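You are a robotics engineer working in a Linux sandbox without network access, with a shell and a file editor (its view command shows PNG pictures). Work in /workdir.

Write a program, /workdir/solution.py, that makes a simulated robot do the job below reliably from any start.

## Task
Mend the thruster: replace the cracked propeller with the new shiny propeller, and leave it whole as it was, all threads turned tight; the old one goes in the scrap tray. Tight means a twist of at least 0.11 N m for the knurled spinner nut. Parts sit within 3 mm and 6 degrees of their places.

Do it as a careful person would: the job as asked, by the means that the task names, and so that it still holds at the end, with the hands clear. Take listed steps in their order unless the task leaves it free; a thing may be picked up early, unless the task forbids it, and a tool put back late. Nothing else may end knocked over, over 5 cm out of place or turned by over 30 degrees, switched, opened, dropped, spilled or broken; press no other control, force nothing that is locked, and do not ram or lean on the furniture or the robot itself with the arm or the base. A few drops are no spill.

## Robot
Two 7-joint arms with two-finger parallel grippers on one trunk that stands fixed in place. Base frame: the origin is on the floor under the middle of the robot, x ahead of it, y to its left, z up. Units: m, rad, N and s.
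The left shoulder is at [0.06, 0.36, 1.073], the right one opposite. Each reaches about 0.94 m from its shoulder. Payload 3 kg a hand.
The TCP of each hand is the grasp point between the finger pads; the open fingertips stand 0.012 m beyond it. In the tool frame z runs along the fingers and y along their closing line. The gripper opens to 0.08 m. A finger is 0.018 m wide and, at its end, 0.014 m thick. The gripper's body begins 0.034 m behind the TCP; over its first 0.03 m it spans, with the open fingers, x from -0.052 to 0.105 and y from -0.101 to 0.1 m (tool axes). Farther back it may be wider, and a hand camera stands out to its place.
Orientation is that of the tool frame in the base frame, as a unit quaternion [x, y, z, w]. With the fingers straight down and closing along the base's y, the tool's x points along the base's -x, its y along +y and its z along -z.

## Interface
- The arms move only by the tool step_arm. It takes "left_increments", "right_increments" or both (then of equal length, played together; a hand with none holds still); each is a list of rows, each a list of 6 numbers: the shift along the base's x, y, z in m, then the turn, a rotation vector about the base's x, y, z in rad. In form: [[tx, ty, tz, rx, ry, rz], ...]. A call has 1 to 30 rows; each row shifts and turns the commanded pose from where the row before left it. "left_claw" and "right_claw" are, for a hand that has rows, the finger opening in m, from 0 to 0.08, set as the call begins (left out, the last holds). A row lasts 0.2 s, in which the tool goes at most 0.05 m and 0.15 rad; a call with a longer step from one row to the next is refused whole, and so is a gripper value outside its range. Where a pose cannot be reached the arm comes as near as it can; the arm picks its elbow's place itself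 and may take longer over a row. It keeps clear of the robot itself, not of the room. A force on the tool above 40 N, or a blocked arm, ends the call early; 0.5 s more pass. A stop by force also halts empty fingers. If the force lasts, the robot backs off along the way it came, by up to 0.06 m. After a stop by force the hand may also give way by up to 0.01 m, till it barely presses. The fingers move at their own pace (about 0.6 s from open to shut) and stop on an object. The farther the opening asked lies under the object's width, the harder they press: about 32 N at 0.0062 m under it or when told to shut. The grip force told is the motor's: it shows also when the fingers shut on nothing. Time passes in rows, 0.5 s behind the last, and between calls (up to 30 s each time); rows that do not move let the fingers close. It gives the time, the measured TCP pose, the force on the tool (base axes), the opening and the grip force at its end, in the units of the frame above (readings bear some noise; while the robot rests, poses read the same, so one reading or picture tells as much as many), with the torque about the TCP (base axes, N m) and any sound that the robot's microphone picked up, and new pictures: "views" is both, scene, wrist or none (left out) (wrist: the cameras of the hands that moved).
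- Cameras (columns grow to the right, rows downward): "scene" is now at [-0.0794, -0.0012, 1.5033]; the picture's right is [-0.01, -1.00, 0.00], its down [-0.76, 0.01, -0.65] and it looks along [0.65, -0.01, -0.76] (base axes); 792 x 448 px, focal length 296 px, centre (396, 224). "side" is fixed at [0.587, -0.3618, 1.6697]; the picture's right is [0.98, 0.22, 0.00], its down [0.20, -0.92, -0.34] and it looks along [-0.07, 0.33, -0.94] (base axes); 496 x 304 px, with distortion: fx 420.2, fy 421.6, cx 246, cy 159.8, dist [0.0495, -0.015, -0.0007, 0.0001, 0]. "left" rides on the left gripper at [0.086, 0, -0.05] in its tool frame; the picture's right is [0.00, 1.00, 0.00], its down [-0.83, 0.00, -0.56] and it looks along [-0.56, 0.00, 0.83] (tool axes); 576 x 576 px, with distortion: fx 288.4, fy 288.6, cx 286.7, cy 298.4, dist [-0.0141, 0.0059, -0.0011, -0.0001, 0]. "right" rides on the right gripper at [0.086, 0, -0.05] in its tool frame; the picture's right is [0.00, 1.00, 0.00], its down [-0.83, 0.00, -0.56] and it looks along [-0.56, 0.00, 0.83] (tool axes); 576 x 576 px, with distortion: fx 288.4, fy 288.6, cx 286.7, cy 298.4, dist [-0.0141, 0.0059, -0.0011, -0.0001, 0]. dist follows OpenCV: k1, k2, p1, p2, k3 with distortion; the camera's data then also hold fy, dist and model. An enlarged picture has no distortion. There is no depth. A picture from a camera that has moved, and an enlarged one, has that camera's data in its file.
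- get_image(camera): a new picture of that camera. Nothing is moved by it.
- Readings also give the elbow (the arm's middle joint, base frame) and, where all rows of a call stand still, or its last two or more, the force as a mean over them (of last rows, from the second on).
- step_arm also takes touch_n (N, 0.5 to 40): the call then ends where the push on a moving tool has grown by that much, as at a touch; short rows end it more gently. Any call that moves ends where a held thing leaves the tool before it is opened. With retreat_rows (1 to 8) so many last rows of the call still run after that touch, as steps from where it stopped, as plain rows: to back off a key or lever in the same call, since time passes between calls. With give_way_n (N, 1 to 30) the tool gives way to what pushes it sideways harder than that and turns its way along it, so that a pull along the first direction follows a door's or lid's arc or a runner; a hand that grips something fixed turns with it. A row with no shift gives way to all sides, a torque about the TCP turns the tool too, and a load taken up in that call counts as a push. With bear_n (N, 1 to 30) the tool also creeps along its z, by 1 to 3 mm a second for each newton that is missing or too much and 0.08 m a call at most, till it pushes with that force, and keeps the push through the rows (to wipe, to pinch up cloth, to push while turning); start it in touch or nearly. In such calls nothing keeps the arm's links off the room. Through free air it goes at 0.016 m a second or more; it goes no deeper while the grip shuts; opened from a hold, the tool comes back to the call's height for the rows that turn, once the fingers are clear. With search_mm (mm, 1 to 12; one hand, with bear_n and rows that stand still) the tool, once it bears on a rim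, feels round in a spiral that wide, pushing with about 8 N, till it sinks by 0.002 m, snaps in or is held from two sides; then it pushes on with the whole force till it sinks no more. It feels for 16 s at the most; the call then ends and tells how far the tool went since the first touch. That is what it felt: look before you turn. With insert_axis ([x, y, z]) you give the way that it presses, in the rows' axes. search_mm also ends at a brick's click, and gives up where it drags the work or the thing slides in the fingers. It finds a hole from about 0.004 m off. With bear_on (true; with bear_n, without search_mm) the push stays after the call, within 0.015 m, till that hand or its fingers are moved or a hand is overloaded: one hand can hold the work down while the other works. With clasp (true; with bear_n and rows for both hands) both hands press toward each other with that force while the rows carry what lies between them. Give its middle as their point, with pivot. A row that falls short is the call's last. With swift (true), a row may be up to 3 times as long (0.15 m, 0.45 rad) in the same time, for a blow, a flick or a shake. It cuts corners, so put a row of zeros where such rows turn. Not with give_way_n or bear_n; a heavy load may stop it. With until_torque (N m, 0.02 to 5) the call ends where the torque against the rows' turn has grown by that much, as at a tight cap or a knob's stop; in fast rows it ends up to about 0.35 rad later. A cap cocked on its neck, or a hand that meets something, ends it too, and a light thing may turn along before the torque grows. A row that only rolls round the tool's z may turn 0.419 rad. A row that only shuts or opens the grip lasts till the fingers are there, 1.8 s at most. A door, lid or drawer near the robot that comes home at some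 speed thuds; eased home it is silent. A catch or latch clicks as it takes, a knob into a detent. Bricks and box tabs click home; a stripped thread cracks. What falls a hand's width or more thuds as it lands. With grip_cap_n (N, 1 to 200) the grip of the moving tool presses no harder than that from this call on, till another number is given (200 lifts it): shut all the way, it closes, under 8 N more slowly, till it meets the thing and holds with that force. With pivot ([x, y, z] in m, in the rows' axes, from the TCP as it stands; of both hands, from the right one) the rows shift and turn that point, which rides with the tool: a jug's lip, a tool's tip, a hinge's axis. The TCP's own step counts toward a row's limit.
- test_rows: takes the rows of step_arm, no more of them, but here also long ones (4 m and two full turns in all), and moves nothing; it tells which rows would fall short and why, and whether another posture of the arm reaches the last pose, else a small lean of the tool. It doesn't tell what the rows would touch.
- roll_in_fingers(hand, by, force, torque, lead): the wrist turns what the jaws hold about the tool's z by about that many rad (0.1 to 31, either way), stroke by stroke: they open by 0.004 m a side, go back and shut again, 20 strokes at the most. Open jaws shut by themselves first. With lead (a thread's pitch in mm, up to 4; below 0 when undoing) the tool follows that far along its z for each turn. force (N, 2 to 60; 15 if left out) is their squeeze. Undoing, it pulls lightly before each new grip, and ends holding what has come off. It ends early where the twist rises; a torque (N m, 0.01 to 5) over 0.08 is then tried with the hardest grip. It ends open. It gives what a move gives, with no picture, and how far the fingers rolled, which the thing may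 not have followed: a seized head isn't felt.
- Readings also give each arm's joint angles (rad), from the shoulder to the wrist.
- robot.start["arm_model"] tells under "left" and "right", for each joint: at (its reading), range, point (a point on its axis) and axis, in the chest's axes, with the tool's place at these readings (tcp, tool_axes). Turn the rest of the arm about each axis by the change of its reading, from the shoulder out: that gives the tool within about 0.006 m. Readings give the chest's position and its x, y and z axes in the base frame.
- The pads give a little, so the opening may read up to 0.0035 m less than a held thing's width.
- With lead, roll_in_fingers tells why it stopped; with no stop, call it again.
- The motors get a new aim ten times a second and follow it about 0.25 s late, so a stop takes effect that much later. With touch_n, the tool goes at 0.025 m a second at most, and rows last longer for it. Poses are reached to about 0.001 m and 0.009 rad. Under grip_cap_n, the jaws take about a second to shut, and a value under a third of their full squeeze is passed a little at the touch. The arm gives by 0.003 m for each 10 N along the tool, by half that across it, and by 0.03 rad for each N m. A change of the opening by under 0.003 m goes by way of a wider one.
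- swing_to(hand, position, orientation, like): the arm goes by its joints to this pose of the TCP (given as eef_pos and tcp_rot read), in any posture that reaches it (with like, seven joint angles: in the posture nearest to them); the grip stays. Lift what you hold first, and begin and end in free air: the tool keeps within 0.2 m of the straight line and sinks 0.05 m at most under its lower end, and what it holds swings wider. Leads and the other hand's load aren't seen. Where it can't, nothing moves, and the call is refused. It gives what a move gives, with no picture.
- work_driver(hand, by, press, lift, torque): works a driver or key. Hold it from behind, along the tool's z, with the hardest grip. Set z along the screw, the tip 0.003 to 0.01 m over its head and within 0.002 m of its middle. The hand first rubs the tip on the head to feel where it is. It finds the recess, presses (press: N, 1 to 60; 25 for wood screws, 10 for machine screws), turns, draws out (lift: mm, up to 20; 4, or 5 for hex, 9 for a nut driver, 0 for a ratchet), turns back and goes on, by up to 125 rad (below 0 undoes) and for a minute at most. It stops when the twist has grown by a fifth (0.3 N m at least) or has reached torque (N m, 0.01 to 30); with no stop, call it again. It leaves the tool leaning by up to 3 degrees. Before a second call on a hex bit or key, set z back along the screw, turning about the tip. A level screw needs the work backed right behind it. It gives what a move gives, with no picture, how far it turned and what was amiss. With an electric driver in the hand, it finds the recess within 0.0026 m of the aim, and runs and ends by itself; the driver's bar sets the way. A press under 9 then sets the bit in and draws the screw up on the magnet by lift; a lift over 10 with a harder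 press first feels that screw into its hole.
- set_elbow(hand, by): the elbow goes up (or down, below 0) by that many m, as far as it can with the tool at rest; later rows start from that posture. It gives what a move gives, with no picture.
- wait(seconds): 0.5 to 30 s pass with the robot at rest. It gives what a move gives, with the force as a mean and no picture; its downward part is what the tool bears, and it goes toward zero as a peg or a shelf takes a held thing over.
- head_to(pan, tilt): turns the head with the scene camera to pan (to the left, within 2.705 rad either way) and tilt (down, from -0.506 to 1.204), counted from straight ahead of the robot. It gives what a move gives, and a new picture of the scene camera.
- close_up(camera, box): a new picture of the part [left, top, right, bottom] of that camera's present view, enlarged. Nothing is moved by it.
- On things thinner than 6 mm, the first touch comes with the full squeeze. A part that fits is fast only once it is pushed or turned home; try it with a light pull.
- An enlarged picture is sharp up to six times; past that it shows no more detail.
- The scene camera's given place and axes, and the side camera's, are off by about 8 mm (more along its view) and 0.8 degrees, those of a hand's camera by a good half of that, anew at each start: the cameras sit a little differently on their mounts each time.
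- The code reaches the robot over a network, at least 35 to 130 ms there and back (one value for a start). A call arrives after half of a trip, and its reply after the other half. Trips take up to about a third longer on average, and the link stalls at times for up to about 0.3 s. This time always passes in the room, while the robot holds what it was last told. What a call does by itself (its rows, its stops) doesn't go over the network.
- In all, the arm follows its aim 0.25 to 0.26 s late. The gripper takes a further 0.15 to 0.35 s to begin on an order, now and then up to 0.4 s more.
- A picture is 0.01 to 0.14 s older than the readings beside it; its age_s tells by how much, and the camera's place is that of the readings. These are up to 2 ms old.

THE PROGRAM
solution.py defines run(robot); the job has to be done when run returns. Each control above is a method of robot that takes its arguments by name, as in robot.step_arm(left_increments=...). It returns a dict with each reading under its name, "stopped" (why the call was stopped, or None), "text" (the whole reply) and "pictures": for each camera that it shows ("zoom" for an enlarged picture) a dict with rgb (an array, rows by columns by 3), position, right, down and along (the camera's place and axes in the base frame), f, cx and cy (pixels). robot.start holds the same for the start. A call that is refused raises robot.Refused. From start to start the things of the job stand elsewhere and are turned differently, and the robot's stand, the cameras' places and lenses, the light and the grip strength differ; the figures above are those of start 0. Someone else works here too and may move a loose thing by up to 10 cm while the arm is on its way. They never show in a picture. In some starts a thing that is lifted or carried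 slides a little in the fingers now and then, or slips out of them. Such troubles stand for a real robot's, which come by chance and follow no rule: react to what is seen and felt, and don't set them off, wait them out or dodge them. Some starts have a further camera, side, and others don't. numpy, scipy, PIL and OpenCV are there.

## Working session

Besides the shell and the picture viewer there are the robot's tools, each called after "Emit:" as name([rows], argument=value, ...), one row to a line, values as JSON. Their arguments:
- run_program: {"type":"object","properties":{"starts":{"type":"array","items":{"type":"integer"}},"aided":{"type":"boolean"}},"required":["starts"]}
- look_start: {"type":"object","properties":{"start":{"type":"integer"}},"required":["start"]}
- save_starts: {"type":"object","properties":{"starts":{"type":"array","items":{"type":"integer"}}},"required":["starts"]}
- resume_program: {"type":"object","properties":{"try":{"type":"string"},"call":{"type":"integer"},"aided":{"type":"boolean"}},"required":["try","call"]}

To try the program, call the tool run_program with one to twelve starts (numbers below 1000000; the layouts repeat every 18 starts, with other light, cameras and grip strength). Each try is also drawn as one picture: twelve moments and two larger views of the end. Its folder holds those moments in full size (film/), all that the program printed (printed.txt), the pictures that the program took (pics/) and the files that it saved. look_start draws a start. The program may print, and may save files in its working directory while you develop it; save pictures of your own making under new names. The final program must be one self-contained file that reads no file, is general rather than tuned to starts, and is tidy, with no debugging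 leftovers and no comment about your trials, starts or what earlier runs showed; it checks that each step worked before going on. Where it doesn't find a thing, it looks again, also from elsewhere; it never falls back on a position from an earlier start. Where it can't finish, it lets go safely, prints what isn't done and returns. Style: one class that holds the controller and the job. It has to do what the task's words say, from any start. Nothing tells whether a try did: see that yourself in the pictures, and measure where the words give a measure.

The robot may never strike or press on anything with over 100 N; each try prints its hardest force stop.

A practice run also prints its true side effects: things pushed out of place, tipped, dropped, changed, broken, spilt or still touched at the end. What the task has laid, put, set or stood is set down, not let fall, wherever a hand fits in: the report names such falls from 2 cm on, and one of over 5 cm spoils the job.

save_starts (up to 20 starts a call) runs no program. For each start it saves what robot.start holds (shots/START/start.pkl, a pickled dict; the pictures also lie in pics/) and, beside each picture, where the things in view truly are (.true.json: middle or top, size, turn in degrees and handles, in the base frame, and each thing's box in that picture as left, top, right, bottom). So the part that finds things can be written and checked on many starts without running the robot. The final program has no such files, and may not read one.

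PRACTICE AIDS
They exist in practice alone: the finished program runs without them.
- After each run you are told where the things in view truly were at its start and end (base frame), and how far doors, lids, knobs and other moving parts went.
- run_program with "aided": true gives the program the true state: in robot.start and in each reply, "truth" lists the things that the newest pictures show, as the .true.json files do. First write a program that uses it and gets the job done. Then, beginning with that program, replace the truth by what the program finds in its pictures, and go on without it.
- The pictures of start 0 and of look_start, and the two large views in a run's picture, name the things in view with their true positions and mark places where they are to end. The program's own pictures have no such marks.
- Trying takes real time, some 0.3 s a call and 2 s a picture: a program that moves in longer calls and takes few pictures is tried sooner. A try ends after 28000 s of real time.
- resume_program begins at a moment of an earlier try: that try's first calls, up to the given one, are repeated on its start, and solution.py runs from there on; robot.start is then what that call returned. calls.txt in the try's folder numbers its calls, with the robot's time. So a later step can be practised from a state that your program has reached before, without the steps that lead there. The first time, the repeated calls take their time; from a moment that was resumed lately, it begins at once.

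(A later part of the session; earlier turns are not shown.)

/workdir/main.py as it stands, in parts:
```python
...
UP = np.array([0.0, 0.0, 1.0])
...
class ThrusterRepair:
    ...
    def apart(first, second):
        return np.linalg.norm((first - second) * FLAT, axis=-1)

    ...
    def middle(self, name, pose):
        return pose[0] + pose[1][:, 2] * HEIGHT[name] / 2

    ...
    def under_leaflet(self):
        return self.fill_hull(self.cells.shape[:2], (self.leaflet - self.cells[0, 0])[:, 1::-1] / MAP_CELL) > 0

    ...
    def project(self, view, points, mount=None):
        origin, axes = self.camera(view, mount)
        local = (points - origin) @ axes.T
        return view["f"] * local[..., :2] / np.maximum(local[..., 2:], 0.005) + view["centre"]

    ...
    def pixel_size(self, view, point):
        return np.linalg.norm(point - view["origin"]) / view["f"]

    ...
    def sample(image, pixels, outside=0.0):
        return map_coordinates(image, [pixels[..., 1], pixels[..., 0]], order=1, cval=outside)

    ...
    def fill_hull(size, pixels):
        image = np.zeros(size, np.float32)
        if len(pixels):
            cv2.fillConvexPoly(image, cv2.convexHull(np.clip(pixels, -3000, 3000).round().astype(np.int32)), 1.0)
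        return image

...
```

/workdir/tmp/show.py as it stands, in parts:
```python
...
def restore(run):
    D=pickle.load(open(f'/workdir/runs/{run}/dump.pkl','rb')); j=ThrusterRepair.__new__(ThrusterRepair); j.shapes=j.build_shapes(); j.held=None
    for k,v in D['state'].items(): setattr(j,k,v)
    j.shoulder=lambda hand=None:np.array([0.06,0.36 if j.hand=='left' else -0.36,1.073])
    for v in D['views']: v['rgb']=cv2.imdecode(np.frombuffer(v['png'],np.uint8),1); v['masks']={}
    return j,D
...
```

```bash
cd /workdir; cut -c1-330 runs/017_start0/log.txt
```

```text
start 404.8 j7 -2.751 M [-0.01, -0.01, -0.04] F [-2.1, 2.0, 0.2] w 0.0221 32.1 [(-143.0, 0.825)] 
step 405.6 j7 -2.714 M [0.08, 0.02, 0.12] F [-2.6, 2.0, 0.6] w 0.0221 32.0 [(-145.0, 0.825)] 
step 406.4 j7 -2.665 M [-0.01, 0.06, 0.09] F [-2.9, 1.2, 0.7] w 0.0219 31.8 [(-146.0, 0.825)] 
step 407.2 j7 -2.62 M [0.02, -0.01, 0.08] F [-0.9, 2.5, -1.6] w 0.0219 31.7 [(-146.0, 0.825)] 
step 408.0 j7 -2.574 M [0.01, -0.01, 0.05] F [-2.1, 2.4, 1.0] w 0.0215 31.9 [(-146.0, 0.825)] 
step 408.7 j7 -2.534 M [0.03, 0.01, 0.08] F [-1.8, 2.9, 0.8] w 0.0215 31.9 [(-146.0, 0.825)] 
step 409.5 j7 -2.487 M [0.0, 0.05, 0.16] F [-4.0, 1.7, 2.1] w 0.0214 32.2 [(-147.0, 0.825)] 
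 wait 410.6 j7 -2.485 M [0.04, 0.08, 0.02] F [-2.7, 2.3, 1.9] w 0.0214 32.1 [(-147.0, 0.825)] 
 wait 411.7 j7 -2.484 M [0.06, 0.03, 0.0] F [-3.5, 1.8, 1.9] w 0.0214 31.7 [(-147.0, 0.825)] 
 wait 412.8 j7 -2.484 M [0.05, 0.05, 0.0] F [-3.9, 1.1, 2.6] w 0.0214 31.5 [(-147.0, 0.825)] 
step 413.5 j7 -2.442 M [0.01, -0.02, 0.15] F [1.3, 3.6, -0.3] w 0.0214 32.0 [(-149.0, 0.825)] 
step 414.3 j7 -2.396 M [-0.02, 0.03, 0.18] F [-0.4, 3.8, 1.6] w 0.0214 32.2 [(-151.0, 0.825)] 
step 415.1 j7 -2.344 M [0.0, 0.01, 0.22] F [0.0, 4.5, 2.4] w 0.0214 31.8 [(-155.0, 0.825)] 
step 415.9 j7 -2.306 M [0.07, 0.02, 0.22] F [0.0, 3.9, 2.6] w 0.0215 31.9 [(-156.0, 0.825)] 
 wait 417.0 j7 -2.304 M [0.0, -0.03, 0.21] F [-0.3, 3.6, 1.8] w 0.0215 32.0 [(-156.0, 0.825)] 
 wait 418.1 j7 -2.304 M [0.0, 0.0, 0.19] F [0.4, 4.2, 1.8] w 0.0215 32.0 [(-156.0, 0.825)] 
 wait 419.1 j7 -2.3 M [0.03, -0.01, 0.07] F [-0.8, 3.0, 2.1] w 0.0215 31.6 [(-156.0, 0.825)] 
step 419.9 j7 -2.257 M [0.02, -0.03, 0.3] F [-1.3, 4.6, -0.1] w 0.0218 32.4 [(-156.0, 0.825)] 
step 420.7 j7 -2.213 M [0.03, 0.01, 0.2] F [-1.9, 2.3, 2.8] w 0.0219 31.9 [(-156.0, 0.825)] 
step 421.5 j7 -2.164 M [0.02, 0.01, 0.22] F [-1.0, 1.8, 2.5] w 0.0221 32.3 [(-156.0, 0.825)] 
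step 422.3 j7 -2.121 M [0.05, 0.03, 0.21] F [-0.2, 3.3, 2.0] w 0.0221 32.1 [(-156.0, 0.825)] 
 wait 423.3 j7 -2.119 M [0.07, 0.03, 0.14] F [-1.0, 3.0, 1.5] w 0.0221 32.0 [(-156.0, 0.825)] 
 wait 424.4 j7 -2.117 M [0.07, 0.02, 0.08] F [0.3, 3.8, 1.6] w 0.0221 32.1 [(-156.0, 0.825)] 
 wait 425.5 j7 -2.115 M [0.07, -0.01, -0.01] F [0.1, 2.8, 0.3] w 0.0221 32.1 [(-156.0, 0.825)] 
time: 425.5
left_eef_pos: [0.3294, 0.3063, 1.252]
left_tcp_rot: [0.0, 1.0, 0.0, 0.0]
left_contact_force: [0.7, 1.3, 0.1]
left_mean force: [-0.22, -0.1, -0.3]
left_moment: [0.0, -0.02, 0.03]
left_gripper_width: 0.0797
left_grasp_force: 0.0
left_joint angles: [0.157, -0.867, 0.023, 2.342, 0.017, 1.667, 0.175]
left_elbow: [-0.1262, 0.3864, 1.3387]
right_eef_pos: [0.6372, -0.0001, 0.8294]
right_tcp_rot: [0.999, -0.044, 0.001, -0.001]
right_contact_force: [0.1, 2.8, 0.3]
right_mean force: [-0.56, 3.14, 1.89]
right_moment: [0.07, -0.01, -0.01]
right_gripper_width: 0.0221
right_grasp_force: 32.1
right_joint angles: [-0.021, 0.866, 0.689, 1.642, -0.677, 0.883, -2.115]
right_elbow: [0.3412, -0.3142, 1.2278]
chest position: [-0.0001, -0.0, 1.0731]
chest axes: [[1.0, 0.0, 0.0001], [0.0, 1.0, -0.0001], [-0.0001, 0.0001, 1.0]]
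head pan, tilt: [-0.014, 0.859]
open 427.0 j7 -2.115 M [0.0, 0.01, -0.02] F [0.2, -0.8, -0.1] w 0.0349 0.1 [(-156.0, 0.825)] 
roll 443.6 j7 -1.18 M [-0.02, -0.01, -0.02] F [-0.1, 0.2, -0.3] w 0.0358 0.1 [(-156.0, 0.825)] 
time: 443.6
left_eef_pos: [0.3295, 0.3062, 1.252]
left_tcp_rot: [0.0, 1.0, 0.0, 0.0]
left_contact_force: [0.6, -0.4, 1.2]
left_mean force: [-0.07, 0.18, -0.04]
left_moment: [-0.02, 0.01, -0.01]
left_gripper_width: 0.0797
left_grasp_force: 0.0
left_joint angles: [0.157, -0.867, 0.023, 2.342, 0.017, 1.667, 0.175]
left_elbow: [-0.1262, 0.3864, 1.3387]
right_eef_pos: [0.6366, -0.0001, 0.8307]
right_tcp_rot: [0.838, -0.546, 0.0, 0.0]
right_contact_force: [-0.1, 0.2, -0.3]
right_mean force: [0.0, -0.5
roll 451.5 j7 -0.281 M [0.0, 0.01, 0.05] F [-0.2, 0.1, 0.1] w 0.0347 0.0 [(-156.0, 0.825)] 
time: 451.5
left_eef_pos: [0.3295, 0.3062, 1.252]
left_tcp_rot: [0.0, 1.0, 0.0, 0.0]
left_contact_force: [0.2, 0.3, 0.6]
left_mean force: [0.03, -0.05, 0.1]
left_moment: [0.0, 0.02, -0.02]
left_gripper_width: 0.0797
left_grasp_force: 0.0
left_joint angles: [0.157, -0.867, 0.023, 2.342, 0.017, 1.667, 0.175]
left_elbow: [-0.1262, 0.3864, 1.3387]
right_eef_pos: [0.6367, 0.0002, 0.8329]
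right_tcp_rot: [-0.473, 0.881, 0.0, 0.0]
right_contact_force: [-0.2, 0.1, 0.1]
right_mean force: [-0.14, 0.14, 0.1
```

```bash
cd /workdir; cut -c1-170 runs/016_start8/log.txt | head -48
```

```text
   0.0 STEP survey table None axis None
   0.0 UPR(0s) tray [0] 0.88 [0.4448 0.0427 0.7498] tilt 0 yaw 129 err [-19.2  19.7   9.8] dyaw -0 ttilt 0
   0.0 UPR(0s) guard [1] 0.77 [ 0.5787 -0.0154  0.7893] tilt 0 yaw -3 err [-22.3  19.6   8.8] dyaw 42 ttilt 0
   0.0 UPR(0s) guard [1] 0.09 [0.6691 0.0623 0.7827] tilt 0 yaw -16 err [68.1 97.3  2.2] dyaw 29 ttilt 0
   0.0 UPR(0s) guard [1] 0.16 [0.5819 0.1298 0.7849] tilt 0 yaw -2 err [-19.1 164.8   4.4] dyaw 43 ttilt 0
   0.0 UPR(0s) guard [1] 0.06 [ 0.7228 -0.0505  0.7863] tilt 0 yaw 52 err [121.8 -15.5   5.8] dyaw 7 ttilt 0
   0.0 UPR(0s) guard [1] 0.07 [0.2131 0.1932 0.7746] tilt 0 yaw 60 err [-387.9  228.2   -5.9] dyaw 15 ttilt 0
   0.0 UPR(0s) new [2] 0.93 [ 0.7213 -0.167   0.7454] tilt 0 yaw 113 err [-23.2  22.5   5.4] dyaw -1 ttilt 0
   0.0 UPR(0s) new [2] 0.00 [0.9947 0.1326 0.7498] tilt 0 yaw 0 err [250.3 322.1   9.8] dyaw 6 ttilt 0
   0.0 UPR(0s) new [2] 0.37 [0.3263 0.1427 0.7418] tilt 0 yaw -9 err [-418.1  332.2    1.8] dyaw -3 ttilt 0
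   0.0 UPR(0s) new [2] 0.29 [ 0.8244 -0.0379  0.7457] tilt 0 yaw 40 err [ 79.9 151.5   5.7] dyaw 46 ttilt 0
   0.0 UPR(0s) new [2] 0.31 [0.2349 0.228  0.7505] tilt 0 yaw 8 err [-509.5  417.5   10.5] dyaw 14 ttilt 0
   2.8  m8 [0.3299 0.3057 1.2543] y-0 F [0 0 0] M -0.01 w 0.0799   
   4.3  m5 [ 0.5202 -0.1259  1.1316] y34 F [0 1 0] M -0.01 w 0.0799   
   6.6  m3 [ 0.4533 -0.0254  1.1319] y33 F [ 0 -1 -1] M 0.03 w 0.0799   
   7.6 UPR(0s) guard [3, 4] 0.85 [ 0.61   -0.0417  0.7705] tilt 0 yaw 39 err [  9.   -6.7 -10. ] dyaw -6 ttilt 0
   7.6 UPR(0s) guard [3, 4] 0.15 [0.7195 0.0445 0.7419] tilt 0 yaw 66 err [118.5  79.5 -38.6] dyaw 21 ttilt 0
   7.6 UPR(0s) guard [3, 4] 0.12 [0.6105 0.1615 0.7182] tilt 0 yaw 42 err [  9.5 196.5 -62.3] dyaw -3 ttilt 0
   7.6 UPR(0s) guard [3, 4] 0.04 [ 0.7797 -0.0579  0.7608] tilt 0 yaw 29 err [178.7 -22.9 -19.7] dyaw -16 ttilt 0
  11.6  m12 [ 0.6097 -0.042   1.132 ] y-56 F [ 0 -1  0] M 0.01 w 0.0799   
  13.4  m6 [ 0.6093 -0.0409  0.8967] y-56 F [0 0 0] M 0.03 w 0.0799   
  17.2  m11 [ 0.6102 -0.0423  0.8955] y32 F [ 1  0 -1] M -0.03 w 0.0799   
  21.1  m11 [ 0.61   -0.0418  0.8957] y-240 F [ 1 -1 -1] M -0.02 w 0.0799   
  24.9  m11 [ 0.6099 -0.0424  0.8959] y-152 F [-1  0  0] M -0.01 w 0.0799   
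  26.0 FIT guard [3, 4, 5, 6, 7, 8] 0.41 [ 0.6074 -0.0405  0.7739] tilt 0 yaw 39 err [ 6.4 -5.5 -6.6] dyaw -6 ttilt 0
  26.0 MOUNT [ 0.2 -3.  -1.6  6.7 -4.5  2.3]
  26.0 FIT guard [3, 4, 5, 6, 7, 8] 0.41 [ 0.6077 -0.0409  0.7744] tilt 0 yaw 42 err [ 6.7 -5.9 -6.1] dyaw -3 ttilt 0
  26.0 MOUNT [-0.3 -2.8 -1.8  6.7 -4.6  1.9]
  26.0 TROUBLE the pictures of the guard do not agree
  27.4  m2 [ 0.6096 -0.0422  0.9309] y-152 F [0 0 0] M -0.02 w 0.0799   
  27.4 UPR(0s) tray [9] 0.88 [0.4447 0.0427 0.7502] tilt 0 yaw 129 err [-19.3  19.7  10.2] dyaw -0 ttilt 0
  27.4 UPR(0s) guard [10] 0.76 [ 0.5789 -0.0153  0.7889] tilt 0 yaw -2 err [-22.1  19.7   8.4] dyaw 43 ttilt 0
  27.4 UPR(0s) guard [10] 0.07 [0.219  0.1899 0.7694] tilt 0 yaw 58 err [-382.   224.9  -11.1] dyaw 13 ttilt 0
  27.4 UPR(0s) new [11] 0.93 [ 0.7216 -0.1671  0.7451] tilt 0 yaw 113 err [-22.8  22.4   5.1] dyaw -1 ttilt 0
  27.4 UPR(0s) new [11] 0.00 [0.9949 0.1327 0.7502] tilt 0 yaw 0 err [250.4 322.1  10.2] dyaw 6 ttilt 0
  27.4 UPR(0s) new [11] 0.39 [0.2341 0.2281 0.7563] tilt 0 yaw 33 err [-510.4  417.6   16.3] dyaw 39 ttilt 0
  27.4 UPR(0s) new [11] 0.29 [0.3201 0.1445 0.739 ] tilt 0 yaw 105 err [-424.4  334.    -1. ] dyaw -9 ttilt 0
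  28.5  m1 [0.3303 0.3057 1.2525] y0 F [0 0 0] M 0.0 w 0.0799   
  31.1  m10 [ 0.609  -0.0415  1.131 ] y-152 F [0 0 1] M 0.0 w 0.0799   
  34.0  m24 [ 0.5745 -0.075   1.1303] y-79 F [-1  0  1] M -0.02 w 0.0799   ['right hand out of reach, approached as far as the arm can: r']
  34.8  m14 [ 0.5745 -0.0754  1.1303] y-79 F [0 0 0] M -0.01 w 0.0799   ['right hand out of reach, approached as far as the arm can: r']
  34.8 TROUBLE the arm did not arrive: fell short
  35.5  m2 [ 0.5746 -0.0763  1.141 ] y-79 F [0 0 0] M -0.02 w 0.0799   ['right hand out of reach, approached as far as the arm can: r']
  35.5 UPR(0s) tray [12] 0.89 [0.4447 0.0427 0.7501] tilt 0 yaw 128 err [-19.3  19.7  10.1] dyaw -1 ttilt 0
  35.5 UPR(0s) guard [13] 0.74 [ 0.5777 -0.0156  0.7907] tilt 0 yaw -2 err [-23.3  19.4  10.2] dyaw 43 ttilt 0
  35.5 UPR(0s) guard [13] 0.06 [0.2282 0.1874 0.7661] tilt 0 yaw -29 err [-372.8  222.4  -14.4] dyaw 16 ttilt 0
  35.5 UPR(0s) guard [13] 0.09 [ 0.7171 -0.0675  0.7874] tilt 0 yaw -5 err [116.1 -32.5   6.9] dyaw 40 ttilt 0
  35.5 UPR(0s) new [14] 0.93 [ 0.722  -0.1672  0.7448] tilt 0 yaw 113 err [-22.4  22.2   4.8] dyaw -1 ttilt 0
```

```bash
cd /workdir; for s in 10 5; do echo == $s; grep -v " m[0-9]" runs/016_start$s/log.txt | grep -v AXIS | sed -n '/STEP scrap/,$p' | grep -v "FIT old \[1[0-9]\] 0.[0-3]" | head -22 | cut -c1-150; done; grep -B4 -m2 "TROUBLE the arm" runs/016_start10/log.txt | cut -c1-150
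```

```text
== 10
 180.3 STEP scrap_old_propeller table 0.7404999999999999 axis [0.63638737 0.000068   0.        ]
 188.0 UPR(0s) tray [11, 12] 0.83 [0.4873 0.0646 0.7394] tilt 1 yaw 124 err [ 0.2 -0.4 -0.6] dyaw -1 ttilt 0
 190.8 FIT old [13] 0.72 [ 0.6366 -0.0001  0.7885] tilt 0 yaw 75 err [-0.2 -0.3  0.5] dyaw 0 ttilt 0
 204.8 FIT old [14] 0.40 [0.4873 0.0659 0.8317] tilt 6 yaw 75 err [ 0.1 -0.8 -2.4] dyaw 2 ttilt 0
 211.6 FIT old [15] 0.45 [0.4858 0.0678 0.7456] tilt 6 yaw 72 err [ 0.8  0.3 -0.5] dyaw -1 ttilt 6
 221.3 UPR(0s) tray [16, 17] 0.80 [0.4872 0.0647 0.7394] tilt 1 yaw 124 err [ 0.1 -0.3 -0.6] dyaw -1 ttilt 0
 226.8 UPR(0s) old [18, 19] 0.70 [0.4859 0.0659 0.7455] tilt 0 yaw 72 err [ 0.8 -0.4  1.5] dyaw 0 ttilt 0
 226.8 TIP(1s) old [18, 19] 0.71 [0.4859 0.066  0.7455] tilt 1 yaw -168 err [ 0.8 -0.4  1.4] dyaw 0 ttilt 0
 248.2 UPR(0s) old [22, 23] 0.15 [0.6152 0.1489 0.7975] tilt 24 yaw 85 err [135.5  81.9  52.4] dyaw 13 ttilt 0
 248.2 TIP(1s) old [22, 23] 0.21 [0.6153 0.1498 0.8074] tilt 96 yaw 99 err [143.1  85.4  49. ] dyaw 27 ttilt 0
 256.4 UPR(0s) old [24, 25] 0.72 [0.4859 0.0664 0.7445] tilt 0 yaw 72 err [ 0.9 -0.   0.5] dyaw 0 ttilt 0
 256.4 TIP(1s) old [24, 25] 0.73 [0.4858 0.0667 0.7444] tilt 1 yaw -48 err [1.  0.1 0.4] dyaw 0 ttilt 0
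 263.5 UPR(0s) old [26, 27] 0.15 [0.5284 0.2542 0.7592] tilt 76 yaw -90 err [ 31.6 192.1   5.3] dyaw -42 ttilt 0
 263.5 TIP(1s) old [26, 27] 0.16 [0.4556 0.2104 0.8958] tilt 97 yaw -103 err [-41.3 148.8 137.2] dyaw -55 ttilt 0
 283.7 UPR(0s) old [30, 31] 0.12 [0.3879 0.0956 0.8115] tilt 36 yaw 18 err [-98.7  36.7  64.9] dyaw -54 ttilt 0
 283.7 TIP(1s) old [30, 31] 0.14 [0.3869 0.0913 0.8221] tilt 21 yaw 128 err [-100.3   28.9   77.2] dyaw 56 ttilt 0
 292.6 UPR(0s) old [32, 33] 0.13 [0.6131 0.1668 0.7951] tilt 33 yaw -18 err [127.9  93.2  49. ] dyaw 30 ttilt 0
 292.6 TIP(1s) old [32, 33] 0.23 [0.6355 0.1565 0.7821] tilt 59 yaw -148 err [143.1  98.5  31.7] dyaw 20 ttilt 0
 299.8 UPR(0s) old [34, 35] 0.16 [0.515  0.2541 0.7295] tilt 53 yaw 37 err [ 22.7 195.  -19.7] dyaw -35 ttilt 0
 299.8 TIP(1s) old [34, 35] 0.15 [0.5309 0.2705 0.7267] tilt 57 yaw -116 err [ 37.1 210.4 -23.2] dyaw 52 ttilt 0
 320.2 UPR(0s) old [38, 39] 0.10 [0.4773 0.2112 0.846 ] tilt 19 yaw 46 err [ -4.1 146.9 101.3] dyaw -26 ttilt 0
 320.2 TIP(1s) old [38, 39] 0.17 [0.5033 0.2183 0.8252] tilt 98 yaw -156 err [ 13.2 163.6  66.5] dyaw 12 ttilt 0
== 5
 271.1 STEP scrap_old_propeller table 0.7404999999999999 axis [ 0.56553556 -0.07047344  0.        ]
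 279.4 UPR(0s) tray [29, 30] 0.81 [ 0.4138 -0.0466  0.7403] tilt 0 yaw -16 err [-1.1 -0.5  0.3] dyaw -0 ttilt 0
 282.7 FIT old [31] 0.15 [ 0.566  -0.0709  0.7885] tilt 0 yaw -13 err [ 0.3 -0.1  0.5] dyaw 32 ttilt 0
 282.7 FIT old [31] 0.13 [ 0.5654 -0.071   0.7885] tilt 0 yaw 26 err [-0.4 -0.3  0.5] dyaw -49 ttilt 0
 282.7 FIT old [31] 0.23 [ 0.5653 -0.0707  0.7885] tilt 0 yaw 48 err [-0.5  0.1  0.5] dyaw -27 ttilt 0
 282.7 FIT old [31] 0.86 [ 0.5655 -0.071   0.7885] tilt 0 yaw 75 err [-0.3 -0.2  0.5] dyaw -0 ttilt 0
 282.7 FIT old [31] 0.86 [ 0.5655 -0.071   0.7885] tilt 0 yaw 75 err [-0.3 -0.2  0.5] dyaw -0 ttilt 0
 282.7 FIT old [31] 0.29 [ 0.566  -0.0709  0.7885] tilt 0 yaw 92 err [ 0.3 -0.2  0.5] dyaw 17 ttilt 0
 298.0 FIT old [32] 0.73 [ 0.4141 -0.047   0.8378] tilt 0 yaw 74 err [ 0.3 -0.2  0.8] dyaw 0 ttilt 0
 313.1 UPR(0s) tray [33, 34] 0.86 [ 0.4142 -0.0463  0.74  ] tilt 1 yaw -16 err [-0.7 -0.3 -0. ] dyaw -0 ttilt 0
 318.5 UPR(0s) old [35, 36] 0.40 [ 0.4141 -0.0461  0.7448] tilt 1 yaw 73 err [-0.8 -0.3  0.8] dyaw -1 ttilt 0
 318.5 TIP(1s) old [35, 36] 0.44 [ 0.4137 -0.0459  0.7596] tilt 178 yaw -167 err [ -0.7  -0.2 -10.4] dyaw -1 ttilt 0
 338.1 UPR(0s) old [39, 40] 0.17 [0.6288 0.0062 0.7968] tilt 24 yaw 100 err [213.1  57.2  51.6] dyaw 26 ttilt 0
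 338.1 TIP(1s) old [39, 40] 0.18 [0.6238 0.0079 0.8054] tilt 65 yaw 118 err [218.4  60.5  54. ] dyaw 44 ttilt 0
 346.1 UPR(0s) old [41, 42] 0.17 [ 0.6945 -0.1005  0.8185] tilt 22 yaw 88 err [275.5 -52.5  73.5] dyaw 14 ttilt 0
 346.1 TIP(1s) old [41, 42] 0.25 [ 0.702  -0.1     0.8457] tilt 154 yaw -148 err [281.7 -52.5  77. ] dyaw 18 ttilt 0
 354.7 UPR(0s) old [43, 44] 0.12 [0.5237 0.1009 0.8084] tilt 26 yaw 8 err [112.6 142.2  63.1] dyaw 54 ttilt 0
 354.7 TIP(1s) old [43, 44] 0.19 [0.5393 0.092  0.8075] tilt 78 yaw -159 err [118.1 148.8  53.1] dyaw 7 ttilt 0
 372.9 UPR(0s) old [47, 48] 0.12 [0.3168 0.0621 0.775 ] tilt 13 yaw 106 err [-95.4 109.   30.7] dyaw 32 ttilt 0
 372.9 TIP(1s) old [47, 48] 0.28 [0.3273 0.0734 0.792 ] tilt 119 yaw 7 err [-95.8 111.2  28.8] dyaw 53 ttilt 0
 383.4 UPR(0s) old [49, 50] 0.17 [ 0.7096 -0.1064  0.8149] tilt 15 yaw -23 err [291.5 -60.   70.5] dyaw 23 ttilt 0
 383.4 TIP(1s) old [49, 50] 0.23 [ 0.7174 -0.0852  0.7997] tilt 102 yaw 29 err [289.8 -39.6  40.1] dyaw -45 ttilt 0
 422.0 UPR(0s) old [62, 63] 0.11 [0.532  0.2503 0.8329] tilt 31 yaw 28 err [ 48.6 190.4  87. ] dyaw -44 ttilt 0
 422.0 TIP(1s) old [62, 63] 0.19 [0.5517 0.2427 0.8301] tilt 86 yaw -142 err [ 58.9 186.6  74. ] dyaw 26 ttilt 0
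 425.9  m9 [0.5242 0.2453 1.1146] y87 F [0 1 0] M -0.01 w 0.08   ['right hand out of reach, approached as far as the arm can: r']
 426.7  m1 [0.5242 0.245  1.1147] y87 F [0 1 0] M -0.07 w 0.08   ['right hand out of reach, approached as far as the arm can: r']
 426.7 TROUBLE the arm did not arrive: fell short
--
 527.1  m4 [0.5539 0.0889 1.1165] y-19 F [-1  0  0] M 0.02 w 0.08   
 527.9  m1 [0.5519 0.0941 1.1203] y-20 F [1 0 0] M 0.01 w 0.08   
 532.4  m4 [0.5035 0.1694 1.1176] y-20 F [0 1 0] M 0.02 w 0.08   ['right hand out of reach, approached as far as the arm can: r']
 533.9  m2 [0.5018 0.1715 1.1177] y-20 F [1 1 1] M -0.02 w 0.08   ['right hand out of reach, approached as far as the arm can: r']
 533.9 TROUBLE the arm did not arrive: fell short
```

```bash
cd /workdir; python tmp/show.py 380 4 016_start8:3,5,6,7:m 016_start10:18,19 016_start5:35,36 016_start10:18,14:m 016_start5:35,32:m; grep "m[0-9]" runs/016_start8/log.txt | head -0; tail -1 runs/016_start8/log.txt | cut -c1-100
```

```text
  46.9  m1 [ 0.575  -0.0786  1.1298] y-80 F [0 0 1] M -0.05 w 0.0799   
```

View /workdir/tmp/sheet.png

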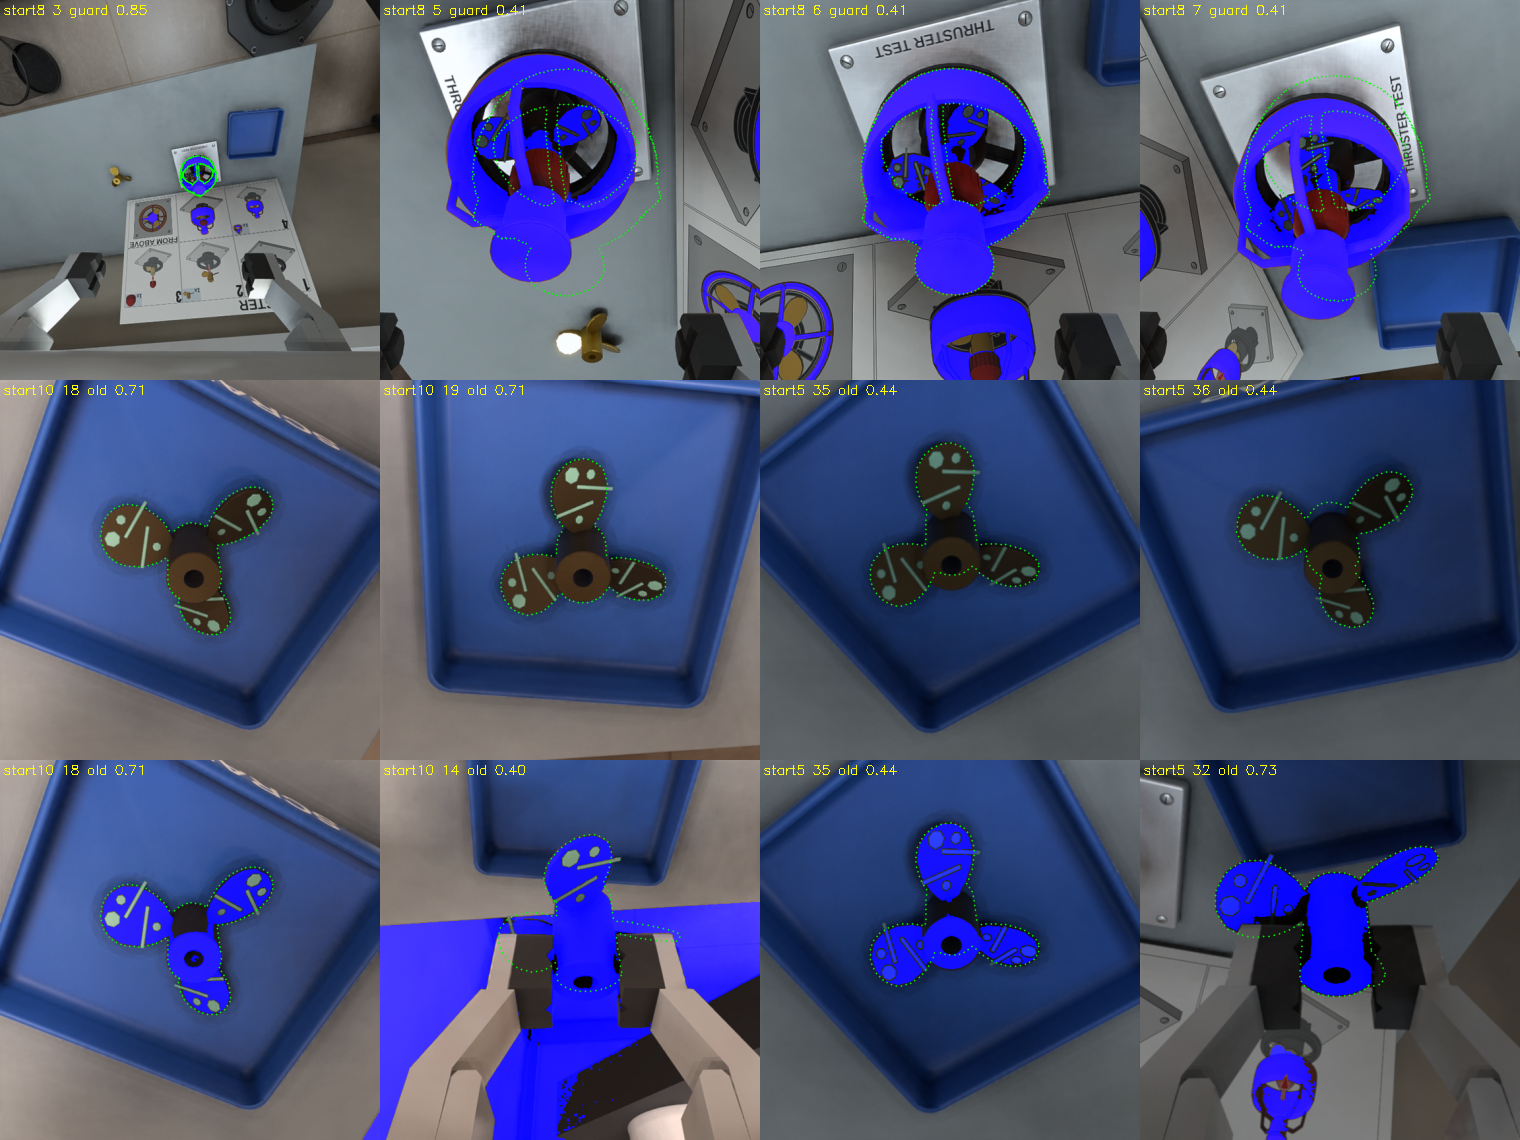

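```bash
cd /workdir; cat > tmp/wb.py <<'EOF'
from show import *
import glob
def lr(c): return np.round([np.log(c[0]/c[1]),np.log(c[2]/c[1])],2), int(c[1])
for r in [f'016_start{i}' for i in range(12)]+['015_start13','013_start15','013_start16']:
    j,D=restore(r)
    v=[v for v in D['views'] if v['on_hand']][0]; im=v['rgb'].astype(float)
    ring=(abs(j.apart(j.cells,j.axis)-0.11)<0.03)&~j.under_leaflet()
    px=j.project(v,j.cells[ring]+UP*j.table); t=np.median([j.sample(im[...,k],px) for k in range(3)],axis=1)
    px=j.project(v,j.leaflet); L=np.array([j.sample(im[...,k],px) for k in range(3)]).T; L=L[(L[:,1]>np.percentile(L[:,1],50))]; l=np.median(L,0)
    h,w=im.shape[:2]; body=np.median(im[int(h*.96):,int(w*.3):int(w*.7)].reshape(-1,3),0)
    a=im.reshape(-1,3); a=a[(a.min(1)>25)&(a.max(1)<250)]; 
    print(r,'table',lr(t),'leaf',lr(l),'body',lr(body),'median',np.round(np.median(np.log(a[:,[0,2]]/a[:,[1]]),0),2),'t-l',np.round(lr(t)[0]-lr(l)[0],2), 'b-l',np.round(lr(body)[0]-lr(l)[0],2))
EOF
cd tmp; python wb.py
```

```text
016_start0 table (array([-0.01,  0.  ]), 118) leaf (array([ 0.05, -0.05]), 151) body (array([ 0.09, -0.07]), 103) median [ 0.06 -0.05] t-l [-0.06  0.05] b-l [ 0.04 -0.02]
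016_start1 table (array([ 0.04, -0.03]), 96) leaf (array([ 0.11, -0.11]), 117) body (array([ 0.1 , -0.12]), 100) median [ 0.1  -0.11] t-l [-0.07  0.08] b-l [-0.01 -0.01]
016_start2 table (array([-0.05, -0.02]), 202) leaf (array([ 0.  , -0.05]), 246) body (array([ 0.03, -0.06]), 157) median [ 0.02 -0.06] t-l [-0.05  0.03] b-l [ 0.03 -0.01]
016_start3 table (array([-0.02, -0.06]), 175) leaf (array([ 0.03, -0.09]), 222) body (array([ 0.02, -0.1 ]), 180) median [ 0.03 -0.1 ] t-l [-0.05  0.03] b-l [-0.01 -0.01]
016_start4 table (array([-0.05, -0.01]), 111) leaf (array([ 0.02, -0.05]), 142) body (array([ 0.04, -0.08]), 93) median [ 0.02 -0.06] t-l [-0.07  0.04] b-l [ 0.02 -0.03]
016_start5 table (array([-0.07,  0.08]), 90) leaf (array([ 0.01, -0.01]), 125) body (array([ 0.04, -0.02]), 90) median [ 0.01 -0.01] t-l [-0.08  0.09] b-l [ 0.03 -0.01]
016_start6 table (array([-0.08,  0.03]), 120) leaf (array([-0.03, -0.03]), 160) body (array([ 0.01, -0.04]), 100) median [-0.02 -0.03] t-l [-0.05  0.06] b-l [ 0.04 -0.01]
016_start7 table (array([-0.04,  0.02]), 121) leaf (array([ 0.02, -0.03]), 151) body (array([ 0.04, -0.04]), 132) median [ 0.03 -0.03] t-l [-0.06  0.05] b-l [ 0.02 -0.01]
016_start8 table (array([-0.07,  0.19]), 111) leaf (array([-0.03, -0.  ]), 161) body (array([ 0.01, -0.03]), 106) median [-0.02 -0.01] t-l [-0.04  0.19] b-l [ 0.04 -0.03]
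016_start9 table (array([0.01, 0.01]), 171) leaf (array([ 0.05, -0.04]), 204) body (array([ 0.14, -0.15]), 93) median [ 0.06 -0.06] t-l [-0.04  0.05] b-l [ 0.09 -0.11]
016_start10 table (array([ 0.08, -0.05]), 153) leaf (array([ 0.13, -0.1 ]), 190) body (array([ 0.17, -0.11]), 127) median [ 0.14 -0.1 ] t-l [-0.05  0.05] b-l [ 0.04 -0.01]
016_start11 table (array([-0.02, -0.02]), 137) leaf (array([ 0.03, -0.1 ]), 180) body (array([ 0.02, -0.06]), 127) median [ 0.03 -0.09] t-l [-0.05  0.08] b-l [-0.01  0.04]
015_start13 table (array([ 0.02, -0.03]), 147) leaf (array([ 0.06, -0.1 ]), 193) body (array([ 0.1 , -0.11]), 106) median [ 0.07 -0.11] t-l [-0.04  0.07] b-l [ 0.04 -0.01]
013_start15 table (array([-0.08,  0.06]), 151) leaf (array([-0.03,  0.02]), 209) body (array([-0.01,  0.01]), 108) median [-0.03  0.02] t-l [-0.05  0.04] b-l [ 0.02 -0.01]
013_start16 table (array([-0.03, -0.  ]), 147) leaf (array([ 0.02, -0.05]), 175) body (array([ 0.06, -0.06]), 105) median [ 0.03 -0.05] t-l [-0.05  0.05] b-l [ 0.04 -0.01]
```

```bash
cd /workdir; cat > tmp/stats.py <<'EOF'
from show import *
import glob,os
def gain(im):
    a=im.reshape(-1,3).astype(float); a=a[(a.min(1)>25)&(a.max(1)<250)]
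    return 1/np.median(a/a[:,[1]],0)
runs=[f'016_start{i}' for i in range(12)]+['015_start13']
out={}
for r in runs:
    j,D=restore(r); v0=[v for v in D['views'] if v['on_hand']][0]; g=gain(v0['rgb'])
    P={}
    for tag,name,ids,score,pose,mount,T in D['fits']:
        if not tag.startswith('UPR') or len(ids)!=2 or T is None or score<0.35: continue
        if np.linalg.norm(j.middle(name,pose)-T['centre'])>0.009: continue
        j.mount=mount
        for i in ids:
            v=D['views'][i]
            if j.pixel_size(v,pose[0])>0.0008: continue
            m=np.zeros(v['rgb'].shape[:2],np.uint8)
            for pc in j.shapes[name]: m|=j.fill_hull(m.shape,j.project(v,pc@pose[1].T+pose[0]))>0
            inn=cv2.erode(m,np.ones((5,5)))>0
            hsv=cv2.cvtColor(cv2.GaussianBlur((v['rgb']*g/255).astype(np.float32),(0,0),0.7),cv2.COLOR_RGB2HSV); hsv[...,0]=(hsv[...,0]+60)%360-60
            P.setdefault(name,[]).append(hsv[inn][::7])
    for name,L in P.items():
        a=np.vstack(L); out.setdefault(name,[]).append((r,a))
for name,L in out.items():
    for r,a in L:
        def q(a): return ' '.join(str(np.round(np.percentile(a[:,k],[3,15,50,85,97]),0 if k==0 else 2)) for k in range(3))
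        if name=='old':
            gr=(a[:,0]>90)&(a[:,0]<185)&(a[:,2]>1.5*np.median(a[:,2])); br=(a[:,0]<70)&(a[:,1]>.15)
            print(name,r[4:],'green %.2f'%gr.mean(),np.round(np.percentile(a[gr,:2],[15,50,85],axis=0).T.ravel(),2),'brown %.2f'%br.mean(),np.round(np.percentile(a[br],[5,50,95],axis=0).T.ravel(),2))
        else: print(name,r[4:],q(a))
EOF
cd tmp; python stats.py 2>&1 | sed 's/  */ /g'
```

```text
tray start0 [ 45. 221. 222. 223. 224.] [0.44 0.6 0.66 0.79 0.87] [0.14 0.24 0.39 0.48 0.52]
tray start1 [ 38. 222. 223. 224. 225.] [0.46 0.58 0.65 0.78 0.86] [0.13 0.23 0.36 0.42 0.46]
tray start2 [ 42. 220. 221. 222. 223.] [0.34 0.61 0.66 0.77 0.83] [0.23 0.38 0.61 0.77 0.83]
tray start3 [ 41. 220. 222. 223. 224.] [0.4 0.62 0.68 0.78 0.85] [0.18 0.31 0.47 0.63 0.71]
tray start4 [ 39. 221. 222. 223. 224.] [0.44 0.64 0.68 0.8 0.89] [0.13 0.23 0.37 0.48 0.51]
tray start5 [ 37. 221. 222. 223. 224.] [0.26 0.61 0.69 0.81 0.89] [0.11 0.22 0.35 0.44 0.48]
tray start6 [ 45. 221. 222. 223. 224.] [0.39 0.61 0.67 0.82 0.89] [0.16 0.26 0.44 0.54 0.58]
tray start7 [ 41. 221. 222. 223. 224.] [0.41 0.6 0.65 0.79 0.86] [0.16 0.26 0.43 0.53 0.58]
tray start9 [ 42. 222. 223. 224. 225.] [0.38 0.51 0.59 0.78 0.85] [0.21 0.34 0.58 0.75 0.79]
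tray start10 [ 36. 221. 222. 223. 225.] [0.27 0.61 0.68 0.76 0.82] [0.15 0.28 0.46 0.63 0.71]
tray start11 [ 42. 221. 222. 222. 223.] [0.38 0.61 0.66 0.78 0.86] [0.18 0.3 0.5 0.64 0.69]
tray start13 [ 37. 221. 222. 223. 224.] [0.29 0.6 0.68 0.79 0.87] [0.13 0.25 0.4 0.54 0.63]
old start0 green 0.12 [155.6 163.21 166.05 0.23 0.27 0.3 ] brown 0.69 [29.74 36.29 44.19 0.29 0.45 0.51 0.09 0.16 0.2 ]
old start1 green 0.12 [151.4 162.93 165.07 0.22 0.27 0.3 ] brown 0.74 [29.14 35.68 42.63 0.31 0.47 0.52 0.08 0.16 0.22]
old start2 green 0.12 [150.71 161.85 165.09 0.22 0.26 0.3 ] brown 0.69 [34.26 37.64 46.41 0.26 0.4 0.45 0.16 0.24 0.34]
old start3 green 0.12 [150.04 161.25 164.09 0.21 0.26 0.28] brown 0.69 [31.52 36.4 45.24 0.27 0.44 0.53 0.11 0.2 0.25]
old start4 green 0.11 [152.67 163.1 165.92 0.23 0.27 0.31] brown 0.72 [32.08 36.66 44.64 0.31 0.46 0.52 0.08 0.15 0.2 ]
old start5 green 0.13 [154.03 163.1 165.63 0.24 0.28 0.31] brown 0.69 [30.58 36.42 45.87 0.25 0.44 0.5 0.08 0.16 0.2 ]
old start6 green 0.13 [153.89 162.27 165.84 0.24 0.27 0.31] brown 0.68 [31.38 36.87 45.69 0.28 0.43 0.49 0.08 0.17 0.23]
old start7 green 0.12 [151.86 161.96 164.71 0.23 0.27 0.31] brown 0.69 [30.14 35.48 42.52 0.28 0.45 0.5 0.1 0.18 0.23]
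old start9 green 0.13 [152.31 165.7 167.68 0.22 0.26 0.3 ] brown 0.69 [31.54 36.32 43.42 0.27 0.41 0.46 0.1 0.2 0.33]
old start10 green 0.13 [154.18 164.93 166.99 0.23 0.27 0.3 ] brown 0.71 [28.53 35.79 43.97 0.25 0.43 0.5 0.12 0.21 0.29]
old start11 green 0.13 [151.97 161.59 163.9 0.23 0.26 0.3 ] brown 0.71 [33.45 37.43 46.15 0.27 0.43 0.47 0.12 0.22 0.27]
old start13 green 0.13 [152. 162.36 166.36 0.23 0.27 0.3 ] brown 0.68 [31.07 36.42 45.38 0.26 0.43 0.49 0.12 0.2 0.26]
new start0 [37. 40. 41. 46. 47.] [0.54 0.63 0.72 0.78 0.95] [0.21 0.28 0.37 0.67 0.72]
new start1 [35. 37. 40. 46. 48.] [0.53 0.62 0.77 0.85 0.96] [0.18 0.24 0.31 0.62 0.76]
new start2 [37. 41. 44. 52. 62.] [0.5 0.56 0.67 0.71 0.91] [0.37 0.48 0.67 0.98 1. ]
new start3 [35. 38. 42. 46. 48.] [0.5 0.61 0.69 0.78 0.88] [0.3 0.38 0.51 0.85 0.95]
new start4 [37. 39. 41. 46. 47.] [0.54 0.64 0.74 0.84 0.94] [0.2 0.25 0.3 0.62 0.7 ]
new start5 [36. 39. 41. 46. 47.] [0.51 0.63 0.71 0.78 0.93] [0.22 0.28 0.37 0.61 0.71]
new start6 [36. 41. 42. 44. 46.] [0.51 0.63 0.7 0.73 0.95] [0.22 0.3 0.45 0.51 0.7 ]
new start7 [33. 38. 41. 46. 46.] [0.54 0.62 0.7 0.78 0.95] [0.23 0.31 0.48 0.75 0.86]
new start9 [ 36. 39. 42. 46. 210.] [0.11 0.6 0.71 0.77 0.9 ] [0.28 0.38 0.44 0.79 1.06]
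new start11 [38. 40. 43. 47. 49.] [0.49 0.6 0.67 0.73 0.92] [0.3 0.37 0.49 0.58 0.83]
new start13 [35. 39. 42. 47. 48.] [0.52 0.61 0.7 0.76 0.93] [0.25 0.34 0.47 0.73 0.92]
nut start0 [-0. 1. 2. 3. 3.] [0.58 0.68 0.75 0.78 0.8 ] [0.27 0.32 0.36 0.41 0.45]
nut start1 [-0. 1. 2. 3. 4.] [0.57 0.68 0.76 0.79 0.82] [0.27 0.31 0.37 0.43 0.46]
nut start2 [-0. 1. 2. 3. 5.] [0.56 0.66 0.73 0.75 0.77] [0.44 0.52 0.61 0.69 0.73]
nut start3 [0. 1. 2. 4. 7.] [0.56 0.66 0.74 0.77 0.8 ] [0.38 0.43 0.49 0.56 0.63]
nut start4 [-0. 1. 2. 3. 3.] [0.57 0.68 0.76 0.79 0.81] [0.27 0.34 0.4 0.45 0.49]
nut start5 [-1. 1. 1. 2. 3.] [0.57 0.68 0.75 0.78 0.8 ] [0.24 0.29 0.35 0.42 0.46]
nut start6 [-0. 1. 2. 3. 4.] [0.58 0.67 0.75 0.78 0.8 ] [0.28 0.32 0.37 0.42 0.49]
nut start7 [-0. 1. 2. 3. 4.] [0.57 0.67 0.75 0.78 0.79] [0.28 0.35 0.41 0.45 0.48]
nut start9 [-1. 0. 1. 2. 3.] [0.55 0.64 0.71 0.75 0.77] [0.29 0.34 0.38 0.52 0.73]
nut start11 [0. 1. 2. 3. 4.] [0.57 0.67 0.74 0.77 0.79] [0.33 0.41 0.47 0.54 0.58]
nut start13 [0. 1. 2. 3. 3.] [0.54 0.66 0.74 0.77 0.78] [0.29 0.37 0.43 0.47 0.49]
guard start13 [18. 20. 22. 23. 23.] [0.59 0.7 0.78 0.82 0.85] [0.25 0.33 0.44 0.49 0.57]
```

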